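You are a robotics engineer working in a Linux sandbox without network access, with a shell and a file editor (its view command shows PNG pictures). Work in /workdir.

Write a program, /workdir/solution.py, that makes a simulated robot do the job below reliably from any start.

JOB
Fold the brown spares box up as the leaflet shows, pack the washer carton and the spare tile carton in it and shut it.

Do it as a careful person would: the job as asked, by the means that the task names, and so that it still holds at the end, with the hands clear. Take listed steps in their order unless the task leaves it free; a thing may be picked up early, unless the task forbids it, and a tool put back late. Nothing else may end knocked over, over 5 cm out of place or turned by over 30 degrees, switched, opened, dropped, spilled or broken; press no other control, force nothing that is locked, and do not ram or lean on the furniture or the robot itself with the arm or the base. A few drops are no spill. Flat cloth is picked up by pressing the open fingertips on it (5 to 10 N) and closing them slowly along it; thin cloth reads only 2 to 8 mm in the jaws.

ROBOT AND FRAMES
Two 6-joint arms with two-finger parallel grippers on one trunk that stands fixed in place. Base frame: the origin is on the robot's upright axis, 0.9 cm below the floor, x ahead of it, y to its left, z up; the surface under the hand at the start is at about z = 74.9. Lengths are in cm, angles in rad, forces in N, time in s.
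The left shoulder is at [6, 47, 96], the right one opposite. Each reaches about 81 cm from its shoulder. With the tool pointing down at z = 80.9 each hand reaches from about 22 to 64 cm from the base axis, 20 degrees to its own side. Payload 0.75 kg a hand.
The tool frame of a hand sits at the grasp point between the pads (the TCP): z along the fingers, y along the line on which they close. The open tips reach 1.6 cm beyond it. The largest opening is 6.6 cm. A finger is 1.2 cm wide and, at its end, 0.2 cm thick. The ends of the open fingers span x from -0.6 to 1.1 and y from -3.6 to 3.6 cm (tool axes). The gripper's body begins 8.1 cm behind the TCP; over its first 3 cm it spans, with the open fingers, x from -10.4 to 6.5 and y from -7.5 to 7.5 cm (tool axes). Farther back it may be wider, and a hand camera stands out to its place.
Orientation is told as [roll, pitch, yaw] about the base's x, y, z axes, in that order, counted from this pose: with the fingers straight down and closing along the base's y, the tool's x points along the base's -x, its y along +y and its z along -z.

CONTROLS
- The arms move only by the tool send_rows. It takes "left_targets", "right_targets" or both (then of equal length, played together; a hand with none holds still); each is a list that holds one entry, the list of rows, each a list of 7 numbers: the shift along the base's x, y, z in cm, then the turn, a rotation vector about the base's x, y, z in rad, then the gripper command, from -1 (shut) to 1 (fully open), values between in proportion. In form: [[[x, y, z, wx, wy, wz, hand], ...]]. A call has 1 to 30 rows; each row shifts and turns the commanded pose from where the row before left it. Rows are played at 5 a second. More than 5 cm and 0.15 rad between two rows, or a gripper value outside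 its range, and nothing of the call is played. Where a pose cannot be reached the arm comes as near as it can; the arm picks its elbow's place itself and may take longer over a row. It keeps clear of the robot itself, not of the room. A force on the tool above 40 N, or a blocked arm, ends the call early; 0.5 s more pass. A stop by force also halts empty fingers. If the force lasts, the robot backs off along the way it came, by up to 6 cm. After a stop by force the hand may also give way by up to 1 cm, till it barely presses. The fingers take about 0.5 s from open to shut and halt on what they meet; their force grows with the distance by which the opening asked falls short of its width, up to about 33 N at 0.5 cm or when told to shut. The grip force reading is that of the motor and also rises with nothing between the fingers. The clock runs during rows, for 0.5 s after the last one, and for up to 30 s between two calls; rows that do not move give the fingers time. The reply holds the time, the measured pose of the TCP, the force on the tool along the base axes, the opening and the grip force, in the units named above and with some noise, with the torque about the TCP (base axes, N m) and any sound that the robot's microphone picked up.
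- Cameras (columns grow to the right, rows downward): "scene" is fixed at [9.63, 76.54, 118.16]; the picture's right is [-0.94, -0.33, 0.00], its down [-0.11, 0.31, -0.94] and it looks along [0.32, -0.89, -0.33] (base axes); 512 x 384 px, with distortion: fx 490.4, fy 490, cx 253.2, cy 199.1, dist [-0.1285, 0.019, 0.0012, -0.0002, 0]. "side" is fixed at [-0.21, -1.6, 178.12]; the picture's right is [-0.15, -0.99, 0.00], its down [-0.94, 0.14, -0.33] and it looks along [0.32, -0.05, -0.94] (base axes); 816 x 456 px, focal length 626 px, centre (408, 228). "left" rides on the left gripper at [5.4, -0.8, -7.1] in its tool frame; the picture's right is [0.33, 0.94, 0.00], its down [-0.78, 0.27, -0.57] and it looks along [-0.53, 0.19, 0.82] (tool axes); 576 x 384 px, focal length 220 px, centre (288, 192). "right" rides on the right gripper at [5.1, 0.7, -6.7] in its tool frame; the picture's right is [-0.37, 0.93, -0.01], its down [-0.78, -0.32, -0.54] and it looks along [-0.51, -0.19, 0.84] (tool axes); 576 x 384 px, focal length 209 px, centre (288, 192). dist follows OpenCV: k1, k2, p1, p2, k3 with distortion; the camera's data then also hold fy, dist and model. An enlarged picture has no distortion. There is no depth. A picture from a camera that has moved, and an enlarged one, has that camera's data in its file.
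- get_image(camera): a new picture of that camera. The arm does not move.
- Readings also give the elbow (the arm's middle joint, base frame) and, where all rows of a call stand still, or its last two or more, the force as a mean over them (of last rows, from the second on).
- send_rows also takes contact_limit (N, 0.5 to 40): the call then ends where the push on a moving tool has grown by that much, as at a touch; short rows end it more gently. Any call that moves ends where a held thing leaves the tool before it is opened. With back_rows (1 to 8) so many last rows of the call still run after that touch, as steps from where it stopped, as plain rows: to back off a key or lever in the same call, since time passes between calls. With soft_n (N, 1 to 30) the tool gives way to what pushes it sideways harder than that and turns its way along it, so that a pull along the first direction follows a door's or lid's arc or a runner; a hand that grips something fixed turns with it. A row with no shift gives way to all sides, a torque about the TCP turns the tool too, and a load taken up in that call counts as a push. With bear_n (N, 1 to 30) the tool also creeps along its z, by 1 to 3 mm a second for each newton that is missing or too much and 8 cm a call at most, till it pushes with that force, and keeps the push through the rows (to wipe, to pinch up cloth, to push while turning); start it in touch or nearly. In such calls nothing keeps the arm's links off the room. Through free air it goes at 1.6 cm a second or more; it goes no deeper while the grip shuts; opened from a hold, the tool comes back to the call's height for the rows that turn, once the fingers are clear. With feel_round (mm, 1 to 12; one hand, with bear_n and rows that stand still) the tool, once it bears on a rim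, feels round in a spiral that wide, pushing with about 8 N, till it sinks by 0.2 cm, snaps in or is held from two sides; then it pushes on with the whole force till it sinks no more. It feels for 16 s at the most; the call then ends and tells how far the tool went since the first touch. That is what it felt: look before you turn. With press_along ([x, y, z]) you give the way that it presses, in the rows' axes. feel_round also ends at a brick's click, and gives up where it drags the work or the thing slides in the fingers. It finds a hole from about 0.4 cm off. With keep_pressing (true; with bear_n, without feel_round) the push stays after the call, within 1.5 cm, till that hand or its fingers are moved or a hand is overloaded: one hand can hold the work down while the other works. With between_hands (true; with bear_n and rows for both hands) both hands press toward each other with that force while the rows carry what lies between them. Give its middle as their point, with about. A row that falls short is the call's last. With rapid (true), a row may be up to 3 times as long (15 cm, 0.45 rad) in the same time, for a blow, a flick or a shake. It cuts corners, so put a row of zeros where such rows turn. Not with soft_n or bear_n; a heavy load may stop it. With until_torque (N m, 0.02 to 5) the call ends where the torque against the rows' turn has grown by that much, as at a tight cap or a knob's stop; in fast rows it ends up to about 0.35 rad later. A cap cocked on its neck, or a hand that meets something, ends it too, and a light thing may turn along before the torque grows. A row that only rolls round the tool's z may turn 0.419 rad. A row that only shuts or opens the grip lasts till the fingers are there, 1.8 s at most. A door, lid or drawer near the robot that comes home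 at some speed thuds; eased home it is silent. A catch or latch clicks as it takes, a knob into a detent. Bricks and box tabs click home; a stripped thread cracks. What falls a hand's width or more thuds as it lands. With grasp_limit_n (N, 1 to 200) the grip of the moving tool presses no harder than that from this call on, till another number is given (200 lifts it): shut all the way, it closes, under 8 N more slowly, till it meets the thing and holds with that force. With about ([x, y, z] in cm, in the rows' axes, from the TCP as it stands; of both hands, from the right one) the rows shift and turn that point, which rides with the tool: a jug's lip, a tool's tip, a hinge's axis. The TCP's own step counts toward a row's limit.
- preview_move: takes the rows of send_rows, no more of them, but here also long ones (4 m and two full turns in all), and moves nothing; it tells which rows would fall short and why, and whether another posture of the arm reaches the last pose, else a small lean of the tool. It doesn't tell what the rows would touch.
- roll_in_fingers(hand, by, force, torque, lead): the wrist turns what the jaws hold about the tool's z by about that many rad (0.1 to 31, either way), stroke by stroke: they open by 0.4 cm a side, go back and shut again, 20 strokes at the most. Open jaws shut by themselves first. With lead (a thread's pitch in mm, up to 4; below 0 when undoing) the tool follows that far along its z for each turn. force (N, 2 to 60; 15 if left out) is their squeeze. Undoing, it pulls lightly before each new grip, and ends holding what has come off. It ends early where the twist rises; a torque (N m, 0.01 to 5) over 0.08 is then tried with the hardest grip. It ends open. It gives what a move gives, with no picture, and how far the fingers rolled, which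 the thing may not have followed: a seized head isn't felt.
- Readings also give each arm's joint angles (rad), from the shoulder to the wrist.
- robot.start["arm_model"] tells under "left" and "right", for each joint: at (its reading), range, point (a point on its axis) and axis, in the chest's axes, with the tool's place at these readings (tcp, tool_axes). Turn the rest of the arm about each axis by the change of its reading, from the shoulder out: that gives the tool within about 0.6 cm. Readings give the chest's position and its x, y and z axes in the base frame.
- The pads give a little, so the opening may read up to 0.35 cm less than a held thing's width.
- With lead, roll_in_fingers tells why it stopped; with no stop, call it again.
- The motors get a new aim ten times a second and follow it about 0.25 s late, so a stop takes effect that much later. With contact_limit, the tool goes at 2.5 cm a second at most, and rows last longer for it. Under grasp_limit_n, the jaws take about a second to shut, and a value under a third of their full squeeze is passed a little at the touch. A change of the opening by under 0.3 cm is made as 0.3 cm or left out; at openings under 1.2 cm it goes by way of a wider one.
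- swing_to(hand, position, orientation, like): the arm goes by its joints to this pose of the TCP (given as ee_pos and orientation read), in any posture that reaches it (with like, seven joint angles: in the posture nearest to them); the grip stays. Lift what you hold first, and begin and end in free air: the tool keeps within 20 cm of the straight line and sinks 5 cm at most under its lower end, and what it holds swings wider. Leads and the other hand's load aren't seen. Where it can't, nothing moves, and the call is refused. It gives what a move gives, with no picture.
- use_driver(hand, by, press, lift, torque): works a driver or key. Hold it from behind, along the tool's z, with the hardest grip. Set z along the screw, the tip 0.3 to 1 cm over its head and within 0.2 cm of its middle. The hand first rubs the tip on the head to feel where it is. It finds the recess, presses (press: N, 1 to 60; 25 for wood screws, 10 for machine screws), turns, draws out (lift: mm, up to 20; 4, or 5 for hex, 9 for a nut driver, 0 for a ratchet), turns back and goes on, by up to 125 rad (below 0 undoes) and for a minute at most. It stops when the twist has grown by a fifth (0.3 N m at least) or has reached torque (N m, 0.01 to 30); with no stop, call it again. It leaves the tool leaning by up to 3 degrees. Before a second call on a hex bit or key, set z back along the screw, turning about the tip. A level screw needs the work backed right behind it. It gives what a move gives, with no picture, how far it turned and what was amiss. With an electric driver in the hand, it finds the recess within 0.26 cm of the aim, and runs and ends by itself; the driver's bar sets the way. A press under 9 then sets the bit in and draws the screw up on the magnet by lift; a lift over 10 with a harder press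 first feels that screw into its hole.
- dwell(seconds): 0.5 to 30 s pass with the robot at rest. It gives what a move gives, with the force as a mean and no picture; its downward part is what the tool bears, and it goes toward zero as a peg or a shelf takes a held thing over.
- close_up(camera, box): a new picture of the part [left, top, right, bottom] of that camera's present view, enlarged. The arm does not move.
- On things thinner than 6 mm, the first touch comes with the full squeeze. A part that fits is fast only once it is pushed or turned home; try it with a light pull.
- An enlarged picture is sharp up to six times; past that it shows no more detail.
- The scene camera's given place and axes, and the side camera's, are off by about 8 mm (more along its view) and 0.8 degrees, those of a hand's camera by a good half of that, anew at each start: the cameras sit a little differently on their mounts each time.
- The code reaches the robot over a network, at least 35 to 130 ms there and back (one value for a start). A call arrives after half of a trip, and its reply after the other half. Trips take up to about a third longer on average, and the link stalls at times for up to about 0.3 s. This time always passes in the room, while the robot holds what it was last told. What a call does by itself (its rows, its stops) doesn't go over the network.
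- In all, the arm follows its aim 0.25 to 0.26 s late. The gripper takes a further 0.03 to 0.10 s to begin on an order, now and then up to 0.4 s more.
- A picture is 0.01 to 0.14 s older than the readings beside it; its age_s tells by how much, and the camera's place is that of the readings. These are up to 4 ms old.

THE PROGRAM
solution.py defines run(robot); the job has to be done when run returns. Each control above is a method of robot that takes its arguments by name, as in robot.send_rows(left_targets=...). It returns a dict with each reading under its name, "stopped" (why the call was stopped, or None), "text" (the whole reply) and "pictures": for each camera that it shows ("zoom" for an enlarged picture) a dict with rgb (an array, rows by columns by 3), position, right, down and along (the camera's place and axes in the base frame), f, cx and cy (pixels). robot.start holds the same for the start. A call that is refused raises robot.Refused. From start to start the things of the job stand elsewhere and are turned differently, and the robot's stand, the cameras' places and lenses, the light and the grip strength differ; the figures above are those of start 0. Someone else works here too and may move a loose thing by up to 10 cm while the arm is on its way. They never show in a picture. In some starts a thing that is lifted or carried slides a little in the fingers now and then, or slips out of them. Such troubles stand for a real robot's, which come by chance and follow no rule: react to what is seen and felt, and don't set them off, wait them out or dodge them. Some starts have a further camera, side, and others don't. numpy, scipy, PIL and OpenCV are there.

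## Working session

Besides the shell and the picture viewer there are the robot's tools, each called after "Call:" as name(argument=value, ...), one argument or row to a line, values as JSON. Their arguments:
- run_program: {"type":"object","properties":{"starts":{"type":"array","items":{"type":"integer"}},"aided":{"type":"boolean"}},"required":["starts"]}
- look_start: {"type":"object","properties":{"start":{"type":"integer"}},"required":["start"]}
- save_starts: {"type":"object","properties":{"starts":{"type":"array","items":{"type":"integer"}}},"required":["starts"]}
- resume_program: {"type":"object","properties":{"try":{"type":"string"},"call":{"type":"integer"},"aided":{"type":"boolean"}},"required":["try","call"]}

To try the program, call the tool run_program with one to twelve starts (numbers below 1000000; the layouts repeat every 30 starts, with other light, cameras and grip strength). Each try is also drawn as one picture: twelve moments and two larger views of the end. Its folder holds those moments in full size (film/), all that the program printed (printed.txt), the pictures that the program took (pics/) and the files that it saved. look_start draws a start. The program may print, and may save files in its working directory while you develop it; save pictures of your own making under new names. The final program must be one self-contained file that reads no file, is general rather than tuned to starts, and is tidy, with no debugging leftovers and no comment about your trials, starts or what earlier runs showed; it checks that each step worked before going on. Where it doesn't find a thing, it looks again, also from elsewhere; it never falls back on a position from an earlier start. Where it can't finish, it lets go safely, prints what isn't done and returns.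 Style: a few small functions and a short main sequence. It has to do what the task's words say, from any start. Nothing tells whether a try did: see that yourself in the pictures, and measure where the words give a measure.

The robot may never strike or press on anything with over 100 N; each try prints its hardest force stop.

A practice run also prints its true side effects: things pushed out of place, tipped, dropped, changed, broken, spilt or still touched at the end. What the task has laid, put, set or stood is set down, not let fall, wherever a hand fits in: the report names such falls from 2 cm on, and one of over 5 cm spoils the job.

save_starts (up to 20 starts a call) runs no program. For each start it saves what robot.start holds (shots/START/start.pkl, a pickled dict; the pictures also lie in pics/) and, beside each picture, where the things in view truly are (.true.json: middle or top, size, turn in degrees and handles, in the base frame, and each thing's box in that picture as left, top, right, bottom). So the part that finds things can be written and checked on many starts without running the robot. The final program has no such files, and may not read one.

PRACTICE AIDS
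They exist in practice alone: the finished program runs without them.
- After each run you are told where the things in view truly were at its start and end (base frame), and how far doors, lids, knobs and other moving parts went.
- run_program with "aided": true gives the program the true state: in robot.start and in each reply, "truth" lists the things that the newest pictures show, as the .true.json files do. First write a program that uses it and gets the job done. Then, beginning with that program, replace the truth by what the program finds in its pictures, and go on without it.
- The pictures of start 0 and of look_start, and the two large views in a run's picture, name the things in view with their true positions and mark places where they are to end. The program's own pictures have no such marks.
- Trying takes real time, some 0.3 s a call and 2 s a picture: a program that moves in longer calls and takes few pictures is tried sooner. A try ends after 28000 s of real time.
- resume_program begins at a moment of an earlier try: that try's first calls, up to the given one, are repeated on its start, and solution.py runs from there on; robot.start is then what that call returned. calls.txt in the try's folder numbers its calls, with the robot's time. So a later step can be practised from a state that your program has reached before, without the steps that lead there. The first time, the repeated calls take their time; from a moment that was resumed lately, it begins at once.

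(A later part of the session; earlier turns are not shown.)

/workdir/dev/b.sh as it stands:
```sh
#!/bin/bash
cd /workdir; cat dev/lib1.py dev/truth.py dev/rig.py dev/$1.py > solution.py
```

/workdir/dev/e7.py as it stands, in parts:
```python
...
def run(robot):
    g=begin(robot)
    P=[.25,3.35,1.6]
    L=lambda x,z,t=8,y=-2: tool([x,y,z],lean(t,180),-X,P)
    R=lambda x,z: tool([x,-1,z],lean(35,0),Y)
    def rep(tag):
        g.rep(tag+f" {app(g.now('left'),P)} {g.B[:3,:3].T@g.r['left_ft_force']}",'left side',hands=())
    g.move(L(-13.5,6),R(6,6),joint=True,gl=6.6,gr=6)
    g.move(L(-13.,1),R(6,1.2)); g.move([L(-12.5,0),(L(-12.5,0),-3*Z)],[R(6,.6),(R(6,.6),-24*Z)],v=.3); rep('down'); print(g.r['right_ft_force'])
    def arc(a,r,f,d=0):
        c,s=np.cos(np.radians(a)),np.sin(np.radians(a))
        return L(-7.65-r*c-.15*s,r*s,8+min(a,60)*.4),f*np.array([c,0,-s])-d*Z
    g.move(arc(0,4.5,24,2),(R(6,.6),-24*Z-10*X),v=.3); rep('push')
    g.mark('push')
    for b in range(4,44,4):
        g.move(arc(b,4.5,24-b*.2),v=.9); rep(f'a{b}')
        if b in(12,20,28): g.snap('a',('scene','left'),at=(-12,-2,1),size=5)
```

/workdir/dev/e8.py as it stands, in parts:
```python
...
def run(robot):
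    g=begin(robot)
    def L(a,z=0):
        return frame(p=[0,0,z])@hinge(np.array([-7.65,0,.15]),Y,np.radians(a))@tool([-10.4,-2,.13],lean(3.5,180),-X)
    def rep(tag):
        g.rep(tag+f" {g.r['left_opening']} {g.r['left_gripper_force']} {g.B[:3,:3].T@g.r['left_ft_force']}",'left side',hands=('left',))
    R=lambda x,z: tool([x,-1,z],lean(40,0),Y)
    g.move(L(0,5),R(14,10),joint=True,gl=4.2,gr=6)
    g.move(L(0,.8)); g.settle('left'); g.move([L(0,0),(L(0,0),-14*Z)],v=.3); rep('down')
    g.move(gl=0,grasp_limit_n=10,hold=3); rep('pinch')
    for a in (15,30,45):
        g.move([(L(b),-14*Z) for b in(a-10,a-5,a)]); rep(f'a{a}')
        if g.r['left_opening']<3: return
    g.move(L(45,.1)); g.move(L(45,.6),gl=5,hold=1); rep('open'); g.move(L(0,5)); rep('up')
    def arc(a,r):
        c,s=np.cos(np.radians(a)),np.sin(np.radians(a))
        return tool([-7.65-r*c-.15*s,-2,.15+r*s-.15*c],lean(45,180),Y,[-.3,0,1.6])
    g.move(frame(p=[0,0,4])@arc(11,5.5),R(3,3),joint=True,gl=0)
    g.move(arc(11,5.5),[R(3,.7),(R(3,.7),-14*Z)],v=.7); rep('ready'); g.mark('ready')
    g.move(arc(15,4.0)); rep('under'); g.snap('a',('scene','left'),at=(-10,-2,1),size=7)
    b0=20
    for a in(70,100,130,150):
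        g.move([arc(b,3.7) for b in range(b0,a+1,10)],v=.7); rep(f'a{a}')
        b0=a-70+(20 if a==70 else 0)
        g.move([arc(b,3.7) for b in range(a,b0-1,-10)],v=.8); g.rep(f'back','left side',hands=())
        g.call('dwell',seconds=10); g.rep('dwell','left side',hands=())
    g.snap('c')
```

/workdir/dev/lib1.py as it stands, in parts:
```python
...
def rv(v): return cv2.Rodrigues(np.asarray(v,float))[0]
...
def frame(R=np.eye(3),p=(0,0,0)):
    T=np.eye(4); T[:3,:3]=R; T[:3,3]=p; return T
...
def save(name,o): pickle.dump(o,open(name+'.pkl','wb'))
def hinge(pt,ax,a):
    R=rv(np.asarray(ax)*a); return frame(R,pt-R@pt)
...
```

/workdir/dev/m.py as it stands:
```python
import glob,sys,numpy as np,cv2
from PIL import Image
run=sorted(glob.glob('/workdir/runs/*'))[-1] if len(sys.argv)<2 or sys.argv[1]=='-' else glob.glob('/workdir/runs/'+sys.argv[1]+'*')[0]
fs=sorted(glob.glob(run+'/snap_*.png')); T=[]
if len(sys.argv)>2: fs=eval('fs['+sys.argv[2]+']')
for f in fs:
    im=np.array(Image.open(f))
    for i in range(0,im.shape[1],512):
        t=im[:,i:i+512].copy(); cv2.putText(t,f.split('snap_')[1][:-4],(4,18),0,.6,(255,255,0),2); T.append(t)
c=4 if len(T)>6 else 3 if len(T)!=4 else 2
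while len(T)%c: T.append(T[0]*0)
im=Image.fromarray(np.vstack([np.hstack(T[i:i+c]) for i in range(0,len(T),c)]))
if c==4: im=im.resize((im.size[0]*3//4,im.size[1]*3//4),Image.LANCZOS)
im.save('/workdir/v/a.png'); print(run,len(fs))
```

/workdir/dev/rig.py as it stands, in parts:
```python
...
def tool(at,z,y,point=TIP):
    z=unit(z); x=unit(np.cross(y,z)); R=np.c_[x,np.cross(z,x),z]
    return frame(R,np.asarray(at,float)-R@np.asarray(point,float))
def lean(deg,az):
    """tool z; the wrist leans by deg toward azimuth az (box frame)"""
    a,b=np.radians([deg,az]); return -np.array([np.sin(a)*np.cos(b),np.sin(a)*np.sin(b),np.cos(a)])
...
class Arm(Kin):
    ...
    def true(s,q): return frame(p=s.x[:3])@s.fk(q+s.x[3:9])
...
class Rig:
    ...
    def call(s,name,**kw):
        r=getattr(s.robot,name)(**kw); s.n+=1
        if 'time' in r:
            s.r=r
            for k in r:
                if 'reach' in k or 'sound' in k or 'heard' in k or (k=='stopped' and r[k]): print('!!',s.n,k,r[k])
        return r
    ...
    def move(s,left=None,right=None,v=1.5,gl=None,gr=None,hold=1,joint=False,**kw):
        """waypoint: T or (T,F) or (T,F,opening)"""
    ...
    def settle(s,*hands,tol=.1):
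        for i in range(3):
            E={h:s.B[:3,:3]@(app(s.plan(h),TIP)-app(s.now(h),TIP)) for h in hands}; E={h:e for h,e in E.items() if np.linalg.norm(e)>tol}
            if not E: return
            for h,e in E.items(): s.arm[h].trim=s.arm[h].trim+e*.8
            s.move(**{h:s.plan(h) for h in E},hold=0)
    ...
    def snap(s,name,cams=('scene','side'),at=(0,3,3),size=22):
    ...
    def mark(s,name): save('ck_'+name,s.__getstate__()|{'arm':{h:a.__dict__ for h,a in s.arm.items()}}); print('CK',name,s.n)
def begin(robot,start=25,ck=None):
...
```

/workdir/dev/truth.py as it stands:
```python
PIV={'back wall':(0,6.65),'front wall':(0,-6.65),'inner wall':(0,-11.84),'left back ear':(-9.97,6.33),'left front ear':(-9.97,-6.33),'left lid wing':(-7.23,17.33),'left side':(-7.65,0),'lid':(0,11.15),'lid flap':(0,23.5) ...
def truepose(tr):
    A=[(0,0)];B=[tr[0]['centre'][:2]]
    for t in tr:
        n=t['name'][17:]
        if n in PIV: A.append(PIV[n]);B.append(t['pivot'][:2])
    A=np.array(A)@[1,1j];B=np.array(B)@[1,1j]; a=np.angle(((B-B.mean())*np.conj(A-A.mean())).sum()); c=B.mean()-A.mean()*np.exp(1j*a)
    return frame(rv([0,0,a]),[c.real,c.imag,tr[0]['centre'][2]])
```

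Call:
run_program(
  starts=[25],
  aided=true,
)

```text
start 25: the program ran to its end; ended at 27 s after 11 calls; force stops 0; side effects: the hand isn't clear of spares box; picture: runs/021_start25/film.png
truly, at the start (base frame, cm): brown spares box middle [33.1, -1.1, 73.2], turned -98.0 degrees; washer carton middle [30.9, 19.5, 74.0], turned 36.0 degrees; brown spares box inside top [33.2, -1.1, 73.3], turned -98.0 degrees; spare tile carton middle [42.1, 13.7, 74.0], turned 139.0 degrees; brown spares box right side middle [31.6, -10.9, 73.2], turned to -0.0 degrees (shut 90.0, open 0.0); brown spares box back wall middle [41.9, -2.4, 73.2], turned to -0.0 degrees (shut 90.0, open 0.0); brown spares box right back ear middle [40.4, -12.1, 73.2], turned to 0.0 degrees (shut 90.0, open 0.0); brown spares box front wall middle [24.2, 0.3, 73.2], turned to -0.0 degrees (shut 90.0, open 0.0); brown spares box right front ear middle [22.5, -9.5, 73.2], turned to -0.0 degrees (shut 90.0, open 0.0); brown spares box wall top middle [21.7, 0.6, 73.2], turned to -0.0 degrees (shut 90.0, open 0.0); brown spares box left side middle [34.5, 8.8, 73.2], turned to -0.0 degrees (shut 90.0, open 0.0); brown spares box left back ear middle [43.3, 7.4, 73.2], turned to 0.0 degrees (shut 90.0, open 0.0); brown spares box lid middle [50.2, -3.6, 73.2], turned to -0.0 degrees (shut 90.0, open 0.0); brown spares box right lid wing middle [49.2, -12.4, 73.2], turned to 0.0 degrees (shut 90.0, open 0.0); brown spares box inner wall middle [19.2, 1.0, 73.2], turned to 0.0 degrees (shut 90.0, open 0.0); leaflet middle [62.8, 29.7, 86.3], turned -92.0 degrees
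truly, at the end (base frame, cm): brown spares box middle [32.9, -0.8, 73.2], turned -99.0 degrees; washer carton middle [30.9, 19.5, 74.0], turned 36.0 degrees; brown spares box inside top [33.1, -0.8, 73.3], turned -99.0 degrees; spare tile carton middle [42.1, 13.8, 74.0], turned 139.0 degrees; brown spares box left side middle [34.5, 9.0, 73.4], turned to 7.3 degrees (shut 90.0, open 0.0); brown spares box left front ear middle [25.4, 10.5, 73.4], turned to 0.0 degrees (shut 90.0, open 0.0); brown spares box left back ear middle [43.2, 7.5, 73.5], turned to 0.7 degrees (shut 90.0, open 0.0); brown spares box front wall middle [24.1, 0.7, 73.2], turned to 0.0 degrees (shut 90.0, open 0.0); brown spares box right side middle [31.3, -10.6, 73.2], turned to -0.0 degrees (shut 90.0, open 0.0); brown spares box wall top middle [21.5, 1.1, 73.2], turned to -0.0 degrees (shut 90.0, open 0.0); brown spares box back wall middle [41.7, -2.2, 73.2], turned to -0.0 degrees (shut 90.0, open 0.0); brown spares box inner wall middle [19.0, 1.5, 73.2], turned to -0.0 degrees (shut 90.0, open 0.0); brown spares box right front ear middle [22.2, -9.1, 73.2], turned to 0.0 degrees (shut 90.0, open 0.0); brown spares box right back ear middle [40.0, -12.0, 73.2], turned to 0.0 degrees (shut 90.0, open 0.0); brown spares box left lid wing middle [51.7, 5.1, 73.2], turned to 0.0 degrees (shut 90.0, open 0.0); yellow float middle [25.5, -32.8, 74.5], turned -76.0 degrees
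truly, parts that move: brown spares box right side turns from 90 (shut) to 0 (open) degrees: -0 at the start, -0 to -0 on the way, -0 at the end; brown spares box back wall turns from 90 (shut) to 0 (open) degrees: -0 at the start, -0 to -0 on the way, -0 at the end; brown spares box right back ear turns from 90 (shut) to 0 (open) degrees: 0 at the start, 0 to 0 on the way, 0 at the end; brown spares box front wall turns from 90 (shut) to 0 (open) degrees: -0 at the start, -0 to -0 on the way, 0 at the end; brown spares box right front ear turns from 90 (shut) to 0 (open) degrees: -0 at the start, -0 to -0 on the way, 0 at the end; brown spares box wall top turns from 90 (shut) to 0 (open) degrees: -0 at the start, -0 to -0 on the way, -0 at the end; brown spares box left side turns from 90 (shut) to 0 (open) degrees: -0 at the start, -0 to 29.4 on the way, 7.3 at the end; brown spares box left back ear turns from 90 (shut) to 0 (open) degrees: 0 at the start, 0 to 0.7 on the way, 0.7 at the end
7 down 4.22 0.2 [ 0.83  1.23 12.6 ] t=17.1 box[0.04 0.02 0.15] -98.0 0 LS=0.0 | l [-10.21  -1.87   0.05] e[ 0.19  0.13 -0.08]
8 pinch 4.03 8.6 [-0.02  0.81 12.  ] t=23.2 box[-0.06  0.01  0.15] -98.0 0 LS=-0.0 | l [-10.19  -1.89   0.05] e[ 0.21  0.12 -0.08]
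9 a15 4.03 8.8 [-3.24 -1.99 10.9 ] t=24.6 box[-0.06  0.01  0.15] -98.0 0 LS=14.8 | l [-10.12  -1.92   0.68] e[ 0.19  0.09 -0.16]
10 a30 4.03 8.0 [-2.96 -2.56  9.3 ] t=26.0 box[-0.06  0.01  0.15] -98.0 0 LS=29.4 | l [-9.89 -1.93  1.24] e[ 0.15  0.07 -0.27]
11 a45 2.22 0.1 [-5.3  -3.81  3.1 ] t=27.4 box[-0.23 -0.22  0.15] -99.0 0 LS=7.3 | l [-9.46 -2.01  1.38] e[ 0.15 -0.   -0.7 ]
```

Call:
run_program(
  starts=[8],
  aided=true,
)

```text
start 8: the program ran to its end; ended at 21 s after 9 calls; force stops 0; side effects: spares box left side is still touched; picture: runs/022_start8/film.png
truly, at the start (base frame, cm): brown spares box middle [33.1, -5.4, 73.5], turned -90.0 degrees; washer carton middle [26.7, 15.9, 74.2], turned -44.0 degrees; brown spares box inside top [33.3, -5.4, 73.6], turned -90.0 degrees; spare tile carton middle [41.3, 19.8, 74.4], turned -107.0 degrees; brown spares box right side middle [33.1, -15.3, 73.5], turned to -0.0 degrees (shut 90.0, open 0.0); brown spares box right back ear middle [41.9, -15.3, 73.5], turned to 0.0 degrees (shut 90.0, open 0.0); brown spares box back wall middle [42.0, -5.4, 73.5], turned to -0.0 degrees (shut 90.0, open 0.0); brown spares box front wall middle [24.2, -5.4, 73.5], turned to -0.0 degrees (shut 90.0, open 0.0); brown spares box right front ear middle [23.9, -15.3, 73.5], turned to -0.0 degrees (shut 90.0, open 0.0); brown spares box wall top middle [21.6, -5.4, 73.5], turned to -0.0 degrees (shut 90.0, open 0.0); brown spares box left side middle [33.1, 4.5, 73.5], turned to -0.0 degrees (shut 90.0, open 0.0); brown spares box left back ear middle [42.0, 4.4, 73.5], turned to 0.0 degrees (shut 90.0, open 0.0); brown spares box inner wall middle [19.0, -5.4, 73.5], turned to -0.0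 degrees (shut 90.0, open 0.0); brown spares box right lid wing middle [50.7, -14.3, 73.5], turned to 0.0 degrees (shut 90.0, open 0.0); brown spares box lid middle [50.4, -5.5, 73.5], turned to -0.0 degrees (shut 90.0, open 0.0); yellow float middle [35.3, -29.9, 74.9], turned -70.0 degrees
truly, at the end (base frame, cm): brown spares box middle [33.4, -6.9, 73.5], turned -89.0 degrees; washer carton middle [26.7, 15.9, 74.2], turned -44.0 degrees; brown spares box inside top [33.6, -6.9, 73.6], turned -89.0 degrees; spare tile carton middle [41.3, 19.8, 74.4], turned -107.0 degrees; brown spares box left side middle [33.3, 3.0, 73.5], turned to -0.0 degrees (shut 90.0, open 0.0); brown spares box left front ear middle [24.2, 2.9, 73.5], turned to 0.4 degrees (shut 90.0, open 0.0); brown spares box left back ear middle [42.2, 3.0, 73.5], turned to 0.1 degrees (shut 90.0, open 0.0); brown spares box right side middle [33.5, -16.9, 73.5], turned to 0.0 degrees (shut 90.0, open 0.0); brown spares box right front ear middle [24.4, -16.9, 73.5], turned to 0.0 degrees (shut 90.0, open 0.0); brown spares box front wall middle [24.5, -7.0, 73.5], turned to 0.0 degrees (shut 90.0, open 0.0); yellow float middle [35.3, -29.9, 74.9], turned -70.0 degrees; brown spares box wall top middle [21.9, -7.1, 73.5], turned to 0.0 degrees (shut 90.0, open 0.0); brown spares box back wall middle [42.4, -6.9, 73.5], turned to -0.0 degrees (shut 90.0, open 0.0); brown spares box right back ear middle [42.4, -16.7, 73.5], turned to 0.0 degrees (shut 90.0, open 0.0); brown spares box inner wall middle [19.4, -7.1, 73.5], turned to 0.0 degrees (shut 90.0, open 0.0); brown spares box left lid wing middle [50.9, 2.1, 73.5], turned to 0.0 degrees (shut 90.0, open 0.0)
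truly, parts that move: brown spares box right side turns from 90 (shut) to 0 (open) degrees: -0 at the start, -0 to -0 on the way, 0 at the end; brown spares box right back ear turns from 90 (shut) to 0 (open) degrees: 0 at the start, 0 to 0 on the way, 0 at the end; brown spares box back wall turns from 90 (shut) to 0 (open) degrees: -0 at the start, -0 to -0 on the way, -0 at the end; brown spares box front wall turns from 90 (shut) to 0 (open) degrees: -0 at the start, -0 to -0 on the way, 0 at the end; brown spares box right front ear turns from 90 (shut) to 0 (open) degrees: -0 at the start, -0 to -0 on the way, 0 at the end; brown spares box wall top turns from 90 (shut) to 0 (open) degrees: -0 at the start, -0 to -0 on the way, 0 at the end; brown spares box left side turns from 90 (shut) to 0 (open) degrees: -0 at the start, -0.1 to -0 on the way, -0 at the end; brown spares box left back ear turns from 90 (shut) to 0 (open) degrees: 0 at the start, 0 to 0.1 on the way, 0.1 at the end
7 down 4.17 0.2 [-2.5   0.19 17.8 ] t=15.4 box[-0.03 -0.03  0.15] -90.0 0 LS=-0.1 | l [-10.4   -1.96   0.31] e[0.   0.04 0.18]
8 pinch 0.0 3.4 [-8.2  -0.32 20.6 ] t=20.0 box[1.27 0.18 0.15] -90.0 0 LS=-0.1 | l [-11.13  -1.83   0.13] e[-0.73  0.17 -0.  ]
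9 a15 0.0 0.3 [-6.7  -0.82  9.7 ] t=21.3 box[1.47 0.28 0.15] -89.0 0 LS=-0.0 | l [-10.87  -1.59   0.33] e[-0.56  0.41 -0.51]
```

```bash
cd /workdir && python3 - <<'E'
s=open('dev/e8.py').read()
s=s.replace("        if g.r['left_opening']<3: return\n","")
s=s.replace("lean(45,180),Y,[-.3,0,1.6])","lean(50,180),-X,[.25,3.35,1.6])")
s=s.replace("    def arc(a,r):","    b=g.r['truth'][0]; g.B=frame(rv([0,0,np.radians(b['yaw'])]),np.array(b['centre'])-[0,0,.15]); print(b['name'])\n    def arc(a,r):")
s=s.replace("arc(11,5.5)","arc(2,5.5)").replace("arc(15,4.0)","arc(3,4.0)").replace("joint=True,gl=0","joint=True,gl=6.6").replace("R(3,","R(5,").replace("(70,100,130,150)","(50,70,90,110,130)").replace("b0=a-70+(20 if a==70 else 0)","b0=max(10,a-70)")
open('dev/e8.py','w').write(s)
E
dev/b.sh e8
```

```text
(no output)
```

Call:
run_program(
  starts=[55],
  aided=true,
)

```text
start 55: the program ran to its end; ended at 123 s after 37 calls; force stops 0; side effects: spares box is still touched; picture: runs/023_start55/film.png
truly, at the start (base frame, cm): brown spares box middle [33.1, -1.1, 73.2], turned -98.0 degrees; washer carton middle [30.9, 19.5, 74.0], turned 36.0 degrees; brown spares box inside top [33.2, -1.1, 73.3], turned -98.0 degrees; spare tile carton middle [42.1, 13.7, 74.0], turned 139.0 degrees; brown spares box right side middle [31.6, -10.9, 73.2], turned to -0.0 degrees (shut 90.0, open 0.0); brown spares box right back ear middle [40.4, -12.1, 73.2], turned to 0.0 degrees (shut 90.0, open 0.0); brown spares box back wall middle [41.9, -2.4, 73.2], turned to -0.0 degrees (shut 90.0, open 0.0); brown spares box right front ear middle [22.5, -9.5, 73.2], turned to -0.0 degrees (shut 90.0, open 0.0); brown spares box front wall middle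 [24.2, 0.3, 73.2], turned to -0.0 degrees (shut 90.0, open 0.0); brown spares box wall top middle [21.7, 0.6, 73.2], turned to -0.0 degrees (shut 90.0, open 0.0); brown spares box right lid wing middle [49.2, -12.4, 73.2], turned to 0.0 degrees (shut 90.0, open 0.0); leaflet middle [62.8, 29.7, 86.3], turned -92.0 degrees; brown spares box lid middle [50.2, -3.6, 73.2], turned to -0.0 degrees (shut 90.0, open 0.0); brown spares box inner wall middle [19.2, 1.0, 73.2], turned to 0.0 degrees (shut 90.0, open 0.0); brown spares box left side middle [34.5, 8.8, 73.2], turned to -0.0 degrees (shut 90.0, open 0.0); brown spares box left back ear middle [43.3, 7.4, 73.2], turned to 0.0 degrees (shut 90.0, open 0.0)
truly, at the end (base frame, cm): brown spares box middle [32.5, -0.2, 73.2], turned -102.0 degrees; washer carton middle [30.9, 19.5, 74.0], turned 36.0 degrees; brown spares box inside top [32.6, -0.2, 73.3], turned -102.0 degrees; spare tile carton middle [42.2, 14.0, 74.0], turned 141.0 degrees; brown spares box right side middle [30.5, -9.9, 73.2], turned to 0.0 degrees (shut 90.0, open 0.0); brown spares box left side middle [34.5, 9.5, 73.2], turned to -0.0 degrees (shut 90.0, open 0.0); brown spares box right front ear middle [21.5, -8.0, 73.2], turned to 0.0 degrees (shut 90.0, open 0.0); brown spares box front wall middle [23.7, 1.6, 73.2], turned to 0.0 degrees (shut 90.0, open 0.0); brown spares box left front ear middle [25.5, 11.4, 73.2], turned to 0.0 degrees (shut 90.0, open 0.0); brown spares box right back ear middle [39.2, -11.7, 73.2], turned to 0.0 degrees (shut 90.0, open 0.0); brown spares box back wall middle [41.2, -2.0, 73.2], turned to 0.0 degrees (shut 90.0, open 0.0); brown spares box wall top middle [21.2, 2.1, 73.2], turned to -0.0 degrees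 (shut 90.0, open 0.0); brown spares box left back ear middle [43.2, 7.7, 73.2], turned to 0.4 degrees (shut 90.0, open 0.0); brown spares box inner wall middle [18.7, 2.7, 73.2], turned to -0.0 degrees (shut 90.0, open 0.0); brown spares box right lid wing middle [47.9, -12.4, 73.2], turned to 0.0 degrees (shut 90.0, open 0.0); brown spares box lid middle [49.4, -3.7, 73.2], turned to -0.0 degrees (shut 90.0, open 0.0)
truly, parts that move: brown spares box right side turns from 90 (shut) to 0 (open) degrees: -0 at the start, -0 to -0 on the way, 0 at the end; brown spares box right back ear turns from 90 (shut) to 0 (open) degrees: 0 at the start, 0 to 0 on the way, 0 at the end; brown spares box back wall turns from 90 (shut) to 0 (open) degrees: -0 at the start, -0 to -0 on the way, 0 at the end; brown spares box right front ear turns from 90 (shut) to 0 (open) degrees: -0 at the start, -0 to -0 on the way, 0 at the end; brown spares box front wall turns from 90 (shut) to 0 (open) degrees: -0 at the start, -0 to -0 on the way, 0 at the end; brown spares box wall top turns from 90 (shut) to 0 (open) degrees: -0 at the start, -0 to -0 on the way, -0 at the end; brown spares box right lid wing turns from 90 (shut) to 0 (open) degrees: 0 at the start, 0 to 0 on the way, 0 at the end; brown spares box lid turns from 90 (shut) to 0 (open) degrees: -0 at the start, -0 to -0 on the way, -0 at the end
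7 down 4.22 0.9 [-0.7  -0.71 14.4 ] t=16.4 box[0.04 0.02 0.15] -98.0 0 LS=-0.0 | l [-10.45  -2.01   0.05] e[-0.04 -0.01 -0.08]
8 pinch 3.84 8.8 [-0.48  0.54 12.7 ] t=22.7 box[-0.06  0.01  0.15] -99.0 0 LS=0.0 | l [-10.3   -2.02   0.04] e[ 0.11 -0.02 -0.09]
9 a15 1.87 0.4 [-1.01  0.66  4.7 ] t=25.2 box[-0.51 -0.36  0.15] -100.0 0 LS=-0.0 | l [-10.03  -2.17   0.4 ] e[ 0.29 -0.17 -0.45]
10 a30 0.0 17.7 [-4.2  -3.05  0.9 ] t=26.6 box[-0.87 -0.62  0.15] -102.0 0 LS=-0.0 | l [-10.33  -2.29   0.51] e[-0.28 -0.29 -1.  ]
11 a45 0.0 16.9 [-7.3  -4.62  1.9 ] t=28.0 box[-0.87 -0.62  0.15] -102.0 0 LS=-0.0 | l [-9.66 -2.3   1.07] e[-0.05 -0.3  -1.01]
13 open 5.0 0.1 [ 0.59  0.79 -1.8 ] t=30.9 box[-0.87 -0.62  0.15] -102.0 0 LS=-0.0 | l [-9.55 -1.87  2.78] e[0.06 0.13 0.1 ]
14 up 5.0 0.1 [ 3.24  3.41 -1.5 ] t=33.5 box[-0.87 -0.62  0.15] -102.0 0 LS=-0.0 | l [-10.09  -1.6    5.13] e[0.31 0.4  0.  ]
brown spares box
17 ready 6.6 0.0 [-1.01 -2.46  3.1 ] t=45.4 box[ 0.12 -0.08  0.15] -102.0 0 LS=0.0 | l [-10.61  -1.79   3.02] e[0.39 0.21 0.27]
CK ready 17
18 under 6.6 0.1 [-1.14 -3.31  2.4 ] t=46.4 box[ 0.12 -0.08  0.15] -102.0 0 LS=0.0 | l [-9.11 -1.82  3.01] e[0.39 0.18 0.23]
21 a50 6.6 0.1 [-1.37 -0.29 -2.7 ] t=48.6 box[ 0.12 -0.08  0.15] -102.0 0 LS=-0.0 | l [-7.66 -1.75  5.67] e[0.33 0.25 0.22]
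22 back t=50.4 box[ 0.12 -0.08  0.15] -102.0 0 LS=-0.0
23 dwell t=61.0 box[ 0.12 -0.08  0.15] -102.0 0 LS=-0.0
24 a70 6.6 0.1 [-2.28 -1.3  -2.4 ] t=63.2 box[ 0.12 -0.08  0.15] -102.0 0 LS=-0.0 | l [-6.68 -1.64  6.41] e[0.23 0.36 0.27]
25 back t=65.4 box[ 0.12 -0.08  0.15] -102.0 0 LS=-0.0
26 dwell t=76.0 box[ 0.12 -0.08  0.15] -102.0 0 LS=-0.0
27 a90 6.6 0.0 [-1.14 -3.31  1.6 ] t=78.6 box[ 0.12 -0.08  0.15] -102.0 0 LS=-0.0 | l [-5.26 -1.51  6.88] e[0.38 0.49 0.46]
28 back t=81.0 box[ 0.12 -0.08  0.15] -102.0 0 LS=-0.0
29 dwell t=91.6 box[ 0.12 -0.08  0.15] -102.0 0 LS=-0.0
30 a110 6.6 0.0 [-1.61 -3.    1.2 ] t=94.4 box[ 0.12 -0.08  0.15] -102.0 0 LS=-0.0 | l [-4.02 -1.78  6.37] e[0.36 0.22 0.13]
31 back t=96.8 box[ 0.12 -0.08  0.15] -102.0 0 LS=-0.0
32 dwell t=107.4 box[ 0.12 -0.08  0.15] -102.0 0 LS=-0.0
33 a130 6.6 0.0 [-2.23 -2.52  2.6 ] t=110.2 box[ 0.12 -0.08  0.15] -102.0 0 LS=-0.0 | l [-2.93 -1.66  5.87] e[0.3  0.34 0.22]
34 back t=112.6 box[ 0.12 -0.08  0.15] -102.0 0 LS=-0.0
35 dwell t=123.2 box[ 0.12 -0.08  0.15] -102.0 0 LS=-0.0
```

```bash
cd /workdir && cat > dev/lay.py <<'E'
import pickle,json,glob,numpy as np,cv2,sys
from PIL import Image
ims=[]
for s in range(30):
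    d=pickle.load(open(f'shots/{s}/start.pkl','rb')); T={}
    for f in glob.glob(f'shots/{s}/pics/*.true.json'):
        for t in json.load(open(f))['things']: T[t['name']]=t
    z=T['brown spares box']['centre'][2]; c=d['pictures']['side']; k=2.6
    ys,xs=np.meshgrid(55-np.arange(325)/k,85-np.arange(208)/k)
    P=np.stack([xs,ys,xs*0+z],-1)-c['position']; w=P@c['along']
    im=cv2.remap(c['rgb'],(c['cx']+c['f']*(P@c['right'])/w).astype('f4'),(c['cy']+c['f']*(P@c['down'])/w).astype('f4'),1)
    im=(255*(im/255)**.7).astype(np.uint8)
    for x in(20,35,50):
        for y in(-30,-15,0,15,30): cv2.circle(im,(int((55-y)*k),int((85-x)*k)),2 if y==0 else 1,(255,0,0),-1)
    cv2.putText(im,str(s),(2,200),0,.6,(255,255,0),2); ims.append(im)
Image.fromarray(np.vstack([np.hstack(ims[i:i+5]) for i in range(0,30,5)])).save('v/lay.png')
E
python3 dev/lay.py
```

```text
(no output)
```

View /workdir/v/lay.png

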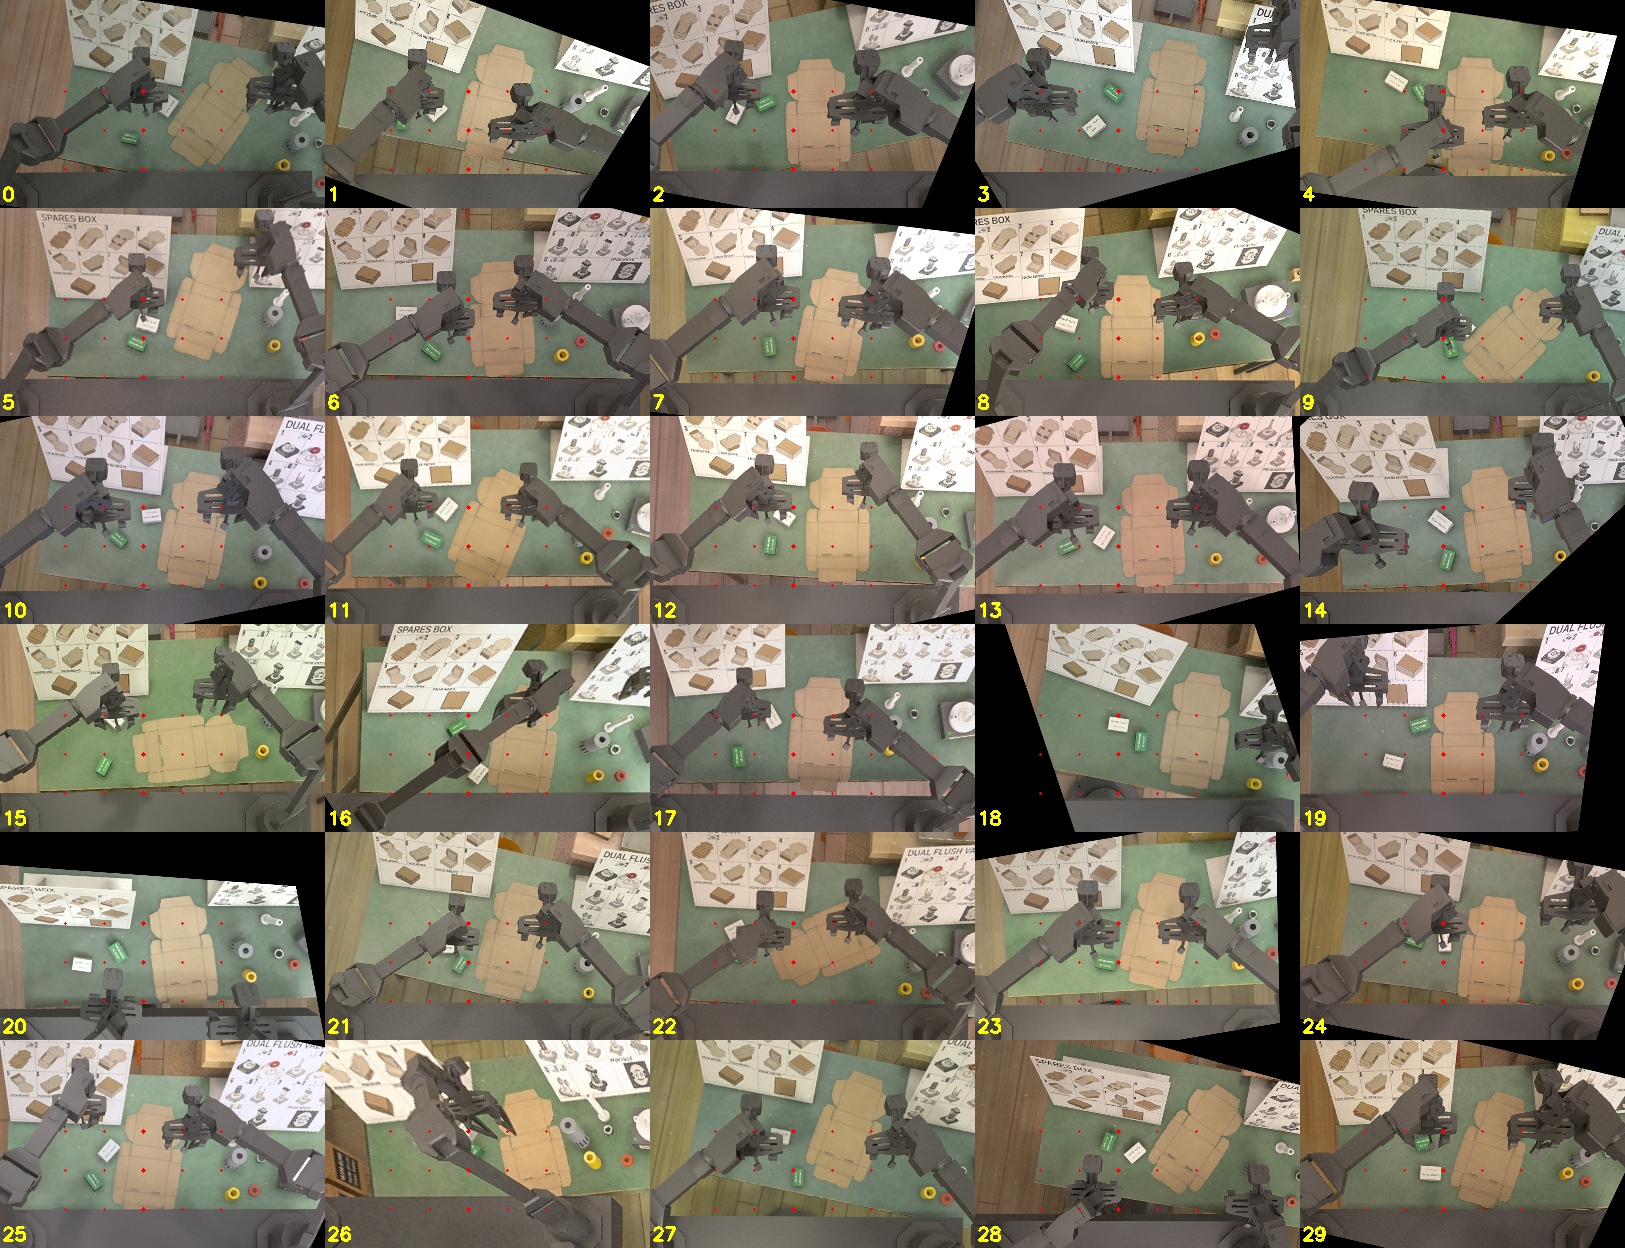

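```bash
cd /workdir && cat > dev/e8.py <<'E'
X,Y,Z=np.eye(3)
def run(robot):
    g=begin(robot,8)
    def L(a,z=0):
        return frame(p=[0,0,z])@hinge(np.array([-7.1,0,.25]),Y,np.radians(a))@tool([-9.65,-2,.18],lean(1.7,180),-X)
    def rep(tag):
        g.rep(tag+f" {g.r['left_opening']} {g.r['left_gripper_force']} {g.B[:3,:3].T@g.r['left_ft_force']}",'left side',hands=('left',))
    R=lambda x,z: tool([x,-1,z],lean(40,0),Y)
    g.move(L(0,5),R(14,10),joint=True,gl=5.6,gr=6)
    g.move(L(0,.8)); g.settle('left'); g.move([L(0,0.15),(L(0,0.15),-22*Z)],v=.3); rep('down')
    g.move(gl=0,grasp_limit_n=13,hold=3); rep('pinch')
    for a in (8,16,24,32,40):
        g.move([(L(b,.15),-22*Z) for b in range(a-7,a+1)]); rep(f'a{a}')
        if g.r['left_opening']<3: break
    g.move(L(a,.5)); rep('unload'); g.move(L(a,.6),gl=6,hold=1); rep('open'); g.move(L(0,5)); rep('up')
    if [t for t in g.r['truth'] if t['name'].endswith('left side')][0]['now']<6: return
    b=g.r['truth'][0]; g.B=frame(rv([0,0,np.radians(b['yaw'])]),np.array(b['centre'])-[0,0,.0])
    def arc(a,r):
        c,s=np.cos(np.radians(a)),np.sin(np.radians(a))
        return tool([-7.65-r*c-.15*s,-2,.15+r*s-.15*c],lean(50,180),-X,[.25,3.35,1.6])
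    g.move(frame(p=[0,0,4])@arc(2,5.5),R(5,3),joint=True,gl=6.6)
    g.move(arc(2,5.5),[R(5,.7),(R(5,.7),-16*Z)],v=.7); g.mark('ready')
    g.move(arc(3,4.0)); g.snap('a',('scene','left'),at=(-10,-2,1),size=7)
    b0=10
    for a in(60,90,120,140):
        g.move([arc(b,3.7) for b in range(b0,a+1,10)],v=.7); rep(f'a{a}')
        b0=max(10,a-70)
        g.move([arc(b,3.7) for b in range(a,b0-1,-10)],v=.8); g.rep(f'back','left side',hands=())
        g.call('dwell',seconds=10); g.rep('dwell','left side',hands=())
    g.snap('c')
E
dev/b.sh e8
```

```text
(no output)
```

Call:
run_program(
  starts=[8],
  aided=true,
)

```text
start 8: the program ran to its end; ended at 31 s after 13 calls; force stops 0; side effects: none; picture: runs/024_start8/film.png
truly, at the start (base frame, cm): brown spares box middle [33.1, -5.4, 73.5], turned -90.0 degrees; washer carton middle [26.7, 15.9, 74.2], turned -44.0 degrees; brown spares box inside top [33.3, -5.4, 73.6], turned -90.0 degrees; spare tile carton middle [41.3, 19.8, 74.4], turned -107.0 degrees; brown spares box right side middle [33.1, -15.3, 73.5], turned to -0.0 degrees (shut 90.0, open 0.0); brown spares box right back ear middle [41.9, -15.3, 73.5], turned to 0.0 degrees (shut 90.0, open 0.0); brown spares box back wall middle [42.0, -5.4, 73.5], turned to -0.0 degrees (shut 90.0, open 0.0); brown spares box front wall middle [24.2, -5.4, 73.5], turned to -0.0 degrees (shut 90.0, open 0.0); brown spares box right front ear middle [23.9, -15.3, 73.5], turned to -0.0 degrees (shut 90.0, open 0.0); brown spares box wall top middle [21.6, -5.4, 73.5], turned to -0.0 degrees (shut 90.0, open 0.0); brown spares box left side middle [33.1, 4.5, 73.5], turned to -0.0 degrees (shut 90.0, open 0.0); brown spares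 box left back ear middle [42.0, 4.4, 73.5], turned to 0.0 degrees (shut 90.0, open 0.0); brown spares box inner wall middle [19.0, -5.4, 73.5], turned to -0.0 degrees (shut 90.0, open 0.0); brown spares box right lid wing middle [50.7, -14.3, 73.5], turned to 0.0 degrees (shut 90.0, open 0.0); brown spares box lid middle [50.4, -5.5, 73.5], turned to -0.0 degrees (shut 90.0, open 0.0); yellow float middle [35.3, -29.9, 74.9], turned -70.0 degrees
truly, at the end (base frame, cm): brown spares box middle [32.7, -3.9, 73.5], turned -91.0 degrees; washer carton middle [26.7, 15.9, 74.2], turned -44.0 degrees; brown spares box inside top [32.9, -3.9, 73.6], turned -91.0 degrees; spare tile carton middle [41.3, 19.8, 74.4], turned -107.0 degrees; brown spares box left side middle [33.0, 6.1, 73.5], turned to 0.0 degrees (shut 90.0, open 0.0); brown spares box left front ear middle [23.8, 6.3, 73.5], turned to 0.0 degrees (shut 90.0, open 0.0); brown spares box left back ear middle [41.8, 5.8, 73.5], turned to 0.0 degrees (shut 90.0, open 0.0); brown spares box front wall middle [23.8, -3.6, 73.5], turned to 0.0 degrees (shut 90.0, open 0.0); brown spares box right side middle [32.5, -13.8, 73.5], turned to 0.0 degrees (shut 90.0, open 0.0); yellow float middle [35.3, -29.9, 74.9], turned -70.0 degrees; brown spares box wall top middle [21.2, -3.6, 73.5], turned to -0.0 degrees (shut 90.0, open 0.0); brown spares box back wall middle [41.6, -4.1, 73.5], turned to -0.0 degrees (shut 90.0, open 0.0); brown spares box right back ear middle [41.3, -14.0, 73.5], turned to 0.0 degrees (shut 90.0, open 0.0); brown spares box right front ear middle [23.3, -13.5, 73.5], turned to 0.0 degrees (shut 90.0, open 0.0); brown spares box inner wall middle [18.7, -3.5, 73.5], turned to -0.0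 degrees (shut 90.0, open 0.0); brown spares box left lid wing middle [50.5, 4.6, 73.5], turned to 0.0 degrees (shut 90.0, open 0.0)
truly, parts that move: brown spares box right side turns from 90 (shut) to 0 (open) degrees: -0 at the start, -0 to -0 on the way, 0 at the end; brown spares box right back ear turns from 90 (shut) to 0 (open) degrees: 0 at the start, 0 to 0 on the way, 0 at the end; brown spares box back wall turns from 90 (shut) to 0 (open) degrees: -0 at the start, -0 to -0 on the way, -0 at the end; brown spares box front wall turns from 90 (shut) to 0 (open) degrees: -0 at the start, -0 to -0 on the way, 0 at the end; brown spares box right front ear turns from 90 (shut) to 0 (open) degrees: -0 at the start, -0 to -0 on the way, 0 at the end; brown spares box wall top turns from 90 (shut) to 0 (open) degrees: -0 at the start, -0 to -0 on the way, -0 at the end; brown spares box left side turns from 90 (shut) to 0 (open) degrees: -0 at the start, -0 to 9.5 on the way, 0 at the end; brown spares box left back ear turns from 90 (shut) to 0 (open) degrees: 0 at the start, 0 to 0 on the way, 0 at the end
7 down 5.6 0.2 [-4.    0.69 20.1 ] t=16.2 box[ 0.07 -0.03  0.15] -90.0 0 LS=0.0 | l [-9.73 -2.01  0.26] e[-0.08 -0.01 -0.07]
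8 pinch 5.12 11.7 [ 0.29  1.8  21.  ] t=22.4 box[-0.03 -0.03  0.15] -90.0 0 LS=0.1 | l [-9.57 -2.02  0.25] e[ 0.08 -0.02 -0.08]
9 a8 5.1 10.5 [-5.79 -2.32 21.4 ] t=24.7 box[-0.03 -0.03  0.15] -90.0 0 LS=9.5 | l [-9.54 -2.01  0.61] e[ 0.1  -0.01 -0.07]
10 a16 1.72 0.9 [ 1.59  1.8  12.5 ] t=27.1 box[-1.03 -0.23  0.15] -91.0 0 LS=0.0 | l [-9.   -2.25  0.55] e[ 0.57 -0.25 -0.48]
11 unload 0.0 11.6 [-0.   0.4 -3. ] t=28.9 box[-1.53 -0.43  0.15] -91.0 0 LS=0.0 | l [-9.08 -2.26  1.29] e[ 0.49 -0.26 -0.1 ]
12 open 6.01 0.2 [-1.  -0.9 -0.5] t=29.8 box[-1.53 -0.43  0.15] -91.0 0 LS=0.0 | l [-8.99 -2.2   1.71] e[ 0.58 -0.2   0.22]
13 up 6.01 0.0 [ 5.09  2.41 -1.8 ] t=31.4 box[-1.53 -0.43  0.15] -91.0 0 LS=0.0 | l [-9.39 -1.94  5.05] e[ 0.26  0.06 -0.13]
```

```bash
cd /workdir && cat > dev/e8.py <<'E'
X,Y,Z=np.eye(3)
def run(robot):
    g=begin(robot,25)
    def L(a,z=0):
        return frame(p=[0,0,z])@hinge(np.array([-7.1,0,.25]),Y,np.radians(a))@tool([-9.65,-2,.18],lean(2.7,180),-X)
    LS=lambda:[t for t in g.r['truth'] if t['name'].endswith('left side')][0]['now']
    R=lambda x,z: tool([x,-1,z],lean(40,0),Y)
    g.move(L(0,5),R(14,10),joint=True,gl=5.6,gr=6)
    for mode,G,P in(('pos',.15,14),('lim',8,14)):
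        b=g.r['truth'][0]; g.B=frame(rv([0,0,np.radians(b['yaw'])]),np.array(b['centre'])-[0,0,.15])
        g.move(L(0,.8)); g.settle('left'); g.move([L(0,0),(L(0,0),-P*Z)],v=.3)
        if mode=='lim': g.move(gl=0,grasp_limit_n=G,hold=3)
        else: g.move(gl=5.05-G,hold=3)
        print(mode,G,P,g.r['left_opening'],g.r['left_gripper_force'])
        g.snap('p',('scene',),at=(-12.1,-2,.3),size=2.5)
        for a in (6,12,18):
            g.move((L(a),-P*Z)); o=[LS()]
            for i in range(4): g.call('dwell',seconds=1); o+=[LS(),g.r['left_gripper_force']]
            print(a,g.r['left_opening'],o)
            if LS()<3: break
            g.snap('a',('scene',),at=(-12.1,-2,.3+a*.075),size=2.5)
        g.move(L(0,.5),gl=5.6); g.move(L(0,1.5))
E
dev/b.sh e8
```

```text
(no output)
```

Call:
run_program(
  starts=[25],
  aided=true,
)

```text
start 25: the program ran to its end; ended at 82 s after 55 calls; force stops 0; side effects: the hand isn't clear of spares box; picture: runs/025_start25/film.png
truly, at the start (base frame, cm): brown spares box middle [33.1, -1.1, 73.2], turned -98.0 degrees; washer carton middle [30.9, 19.5, 74.0], turned 36.0 degrees; brown spares box inside top [33.2, -1.1, 73.3], turned -98.0 degrees; spare tile carton middle [42.1, 13.7, 74.0], turned 139.0 degrees; brown spares box right side middle [31.6, -10.9, 73.2], turned to -0.0 degrees (shut 90.0, open 0.0); brown spares box back wall middle [41.9, -2.4, 73.2], turned to -0.0 degrees (shut 90.0, open 0.0); brown spares box right back ear middle [40.4, -12.1, 73.2], turned to 0.0 degrees (shut 90.0, open 0.0); brown spares box front wall middle [24.2, 0.3, 73.2], turned to -0.0 degrees (shut 90.0, open 0.0); brown spares box right front ear middle [22.5, -9.5, 73.2], turned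 to -0.0 degrees (shut 90.0, open 0.0); brown spares box wall top middle [21.7, 0.6, 73.2], turned to -0.0 degrees (shut 90.0, open 0.0); brown spares box left side middle [34.5, 8.8, 73.2], turned to -0.0 degrees (shut 90.0, open 0.0); brown spares box left back ear middle [43.3, 7.4, 73.2], turned to 0.0 degrees (shut 90.0, open 0.0); brown spares box lid middle [50.2, -3.6, 73.2], turned to -0.0 degrees (shut 90.0, open 0.0); brown spares box right lid wing middle [49.2, -12.4, 73.2], turned to 0.0 degrees (shut 90.0, open 0.0); brown spares box inner wall middle [19.2, 1.0, 73.2], turned to 0.0 degrees (shut 90.0, open 0.0); leaflet middle [62.8, 29.7, 86.3], turned -92.0 degrees
truly, at the end (base frame, cm): brown spares box middle [33.1, -1.4, 73.2], turned -98.0 degrees; washer carton middle [30.9, 19.5, 74.0], turned 36.0 degrees; brown spares box inside top [33.3, -1.5, 73.3], turned -98.0 degrees; spare tile carton middle [42.1, 13.8, 74.0], turned 139.0 degrees; brown spares box left side middle [34.6, 8.4, 73.4], turned to 6.9 degrees (shut 90.0, open 0.0); brown spares box left front ear middle [25.5, 9.6, 73.4], turned to -0.0 degrees (shut 90.0, open 0.0); brown spares box left back ear middle [43.3, 7.1, 73.4], turned to 0.1 degrees (shut 90.0, open 0.0); brown spares box right side middle [31.7, -11.3, 73.2], turned to 0.0 degrees (shut 90.0, open 0.0); brown spares box front wall middle [24.3, -0.2, 73.2], turned to 0.0 degrees (shut 90.0, open 0.0); brown spares box wall top middle [21.7, 0.2, 73.2], turned to -0.0 degrees (shut 90.0, open 0.0); brown spares box right front ear middle [22.6, -9.9, 73.2], turned to 0.0 degrees (shut 90.0, open 0.0); brown spares box back wall middle [42.0, -2.7, 73.2], turned to 0.0 degrees (shut 90.0, open 0.0);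 brown spares box right back ear middle [40.5, -12.5, 73.2], turned to 0.1 degrees (shut 90.0, open 0.0); brown spares box inner wall middle [19.2, 0.6, 73.2], turned to -0.0 degrees (shut 90.0, open 0.0); brown spares box left lid wing middle [51.8, 4.8, 73.2], turned to 0.0 degrees (shut 90.0, open 0.0); yellow float middle [25.5, -32.8, 74.5], turned -76.0 degrees
truly, parts that move: brown spares box right side turns from 90 (shut) to 0 (open) degrees: -0 at the start, -0 to -0 on the way, 0 at the end; brown spares box back wall turns from 90 (shut) to 0 (open) degrees: -0 at the start, -0 to -0 on the way, 0 at the end; brown spares box right back ear turns from 90 (shut) to 0 (open) degrees: 0 at the start, 0 to 0.1 on the way, 0.1 at the end; brown spares box front wall turns from 90 (shut) to 0 (open) degrees: -0 at the start, -0 to 0.1 on the way, 0 at the end; brown spares box right front ear turns from 90 (shut) to 0 (open) degrees: -0 at the start, -0 to -0 on the way, 0 at the end; brown spares box wall top turns from 90 (shut) to 0 (open) degrees: -0 at the start, -0 to -0 on the way, -0 at the end; brown spares box left side turns from 90 (shut) to 0 (open) degrees: -0 at the start, -0 to 21.8 on the way, 6.9 at the end; brown spares box left back ear turns from 90 (shut) to 0 (open) degrees: 0 at the start, 0 to 0.1 on the way, 0.1 at the end
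pos 0.15 14 5.26 12.2
6 5.21 [7.6, 7.6, 11.2, 7.6, 11.4, 7.6, 10.9, 7.6, 11.6]
12 5.17 [14.6, 14.6, 9.6, 14.6, 9.6, 14.6, 9.9, 14.6, 9.1]
18 4.84 [2.9, 2.9, 0.0, 2.9, 0.0, 2.9, 0.1, 2.9, 0.0]
lim 8 14 4.84 5.4
6 4.66 [9.8, 9.8, 4.9, 9.8, 4.7, 9.8, 5.6, 9.8, 4.3]
12 4.53 [16.0, 16.0, 5.7, 16.0, 5.5, 16.0, 5.4, 16.0, 5.4]
18 4.25 [21.8, 21.8, 4.3, 21.8, 4.5, 20.5, 7.1, 20.4, 6.5]
```

```bash
cd /workdir && python3 dev/m.py
```

```text
/workdir/runs/025_start25 7
```

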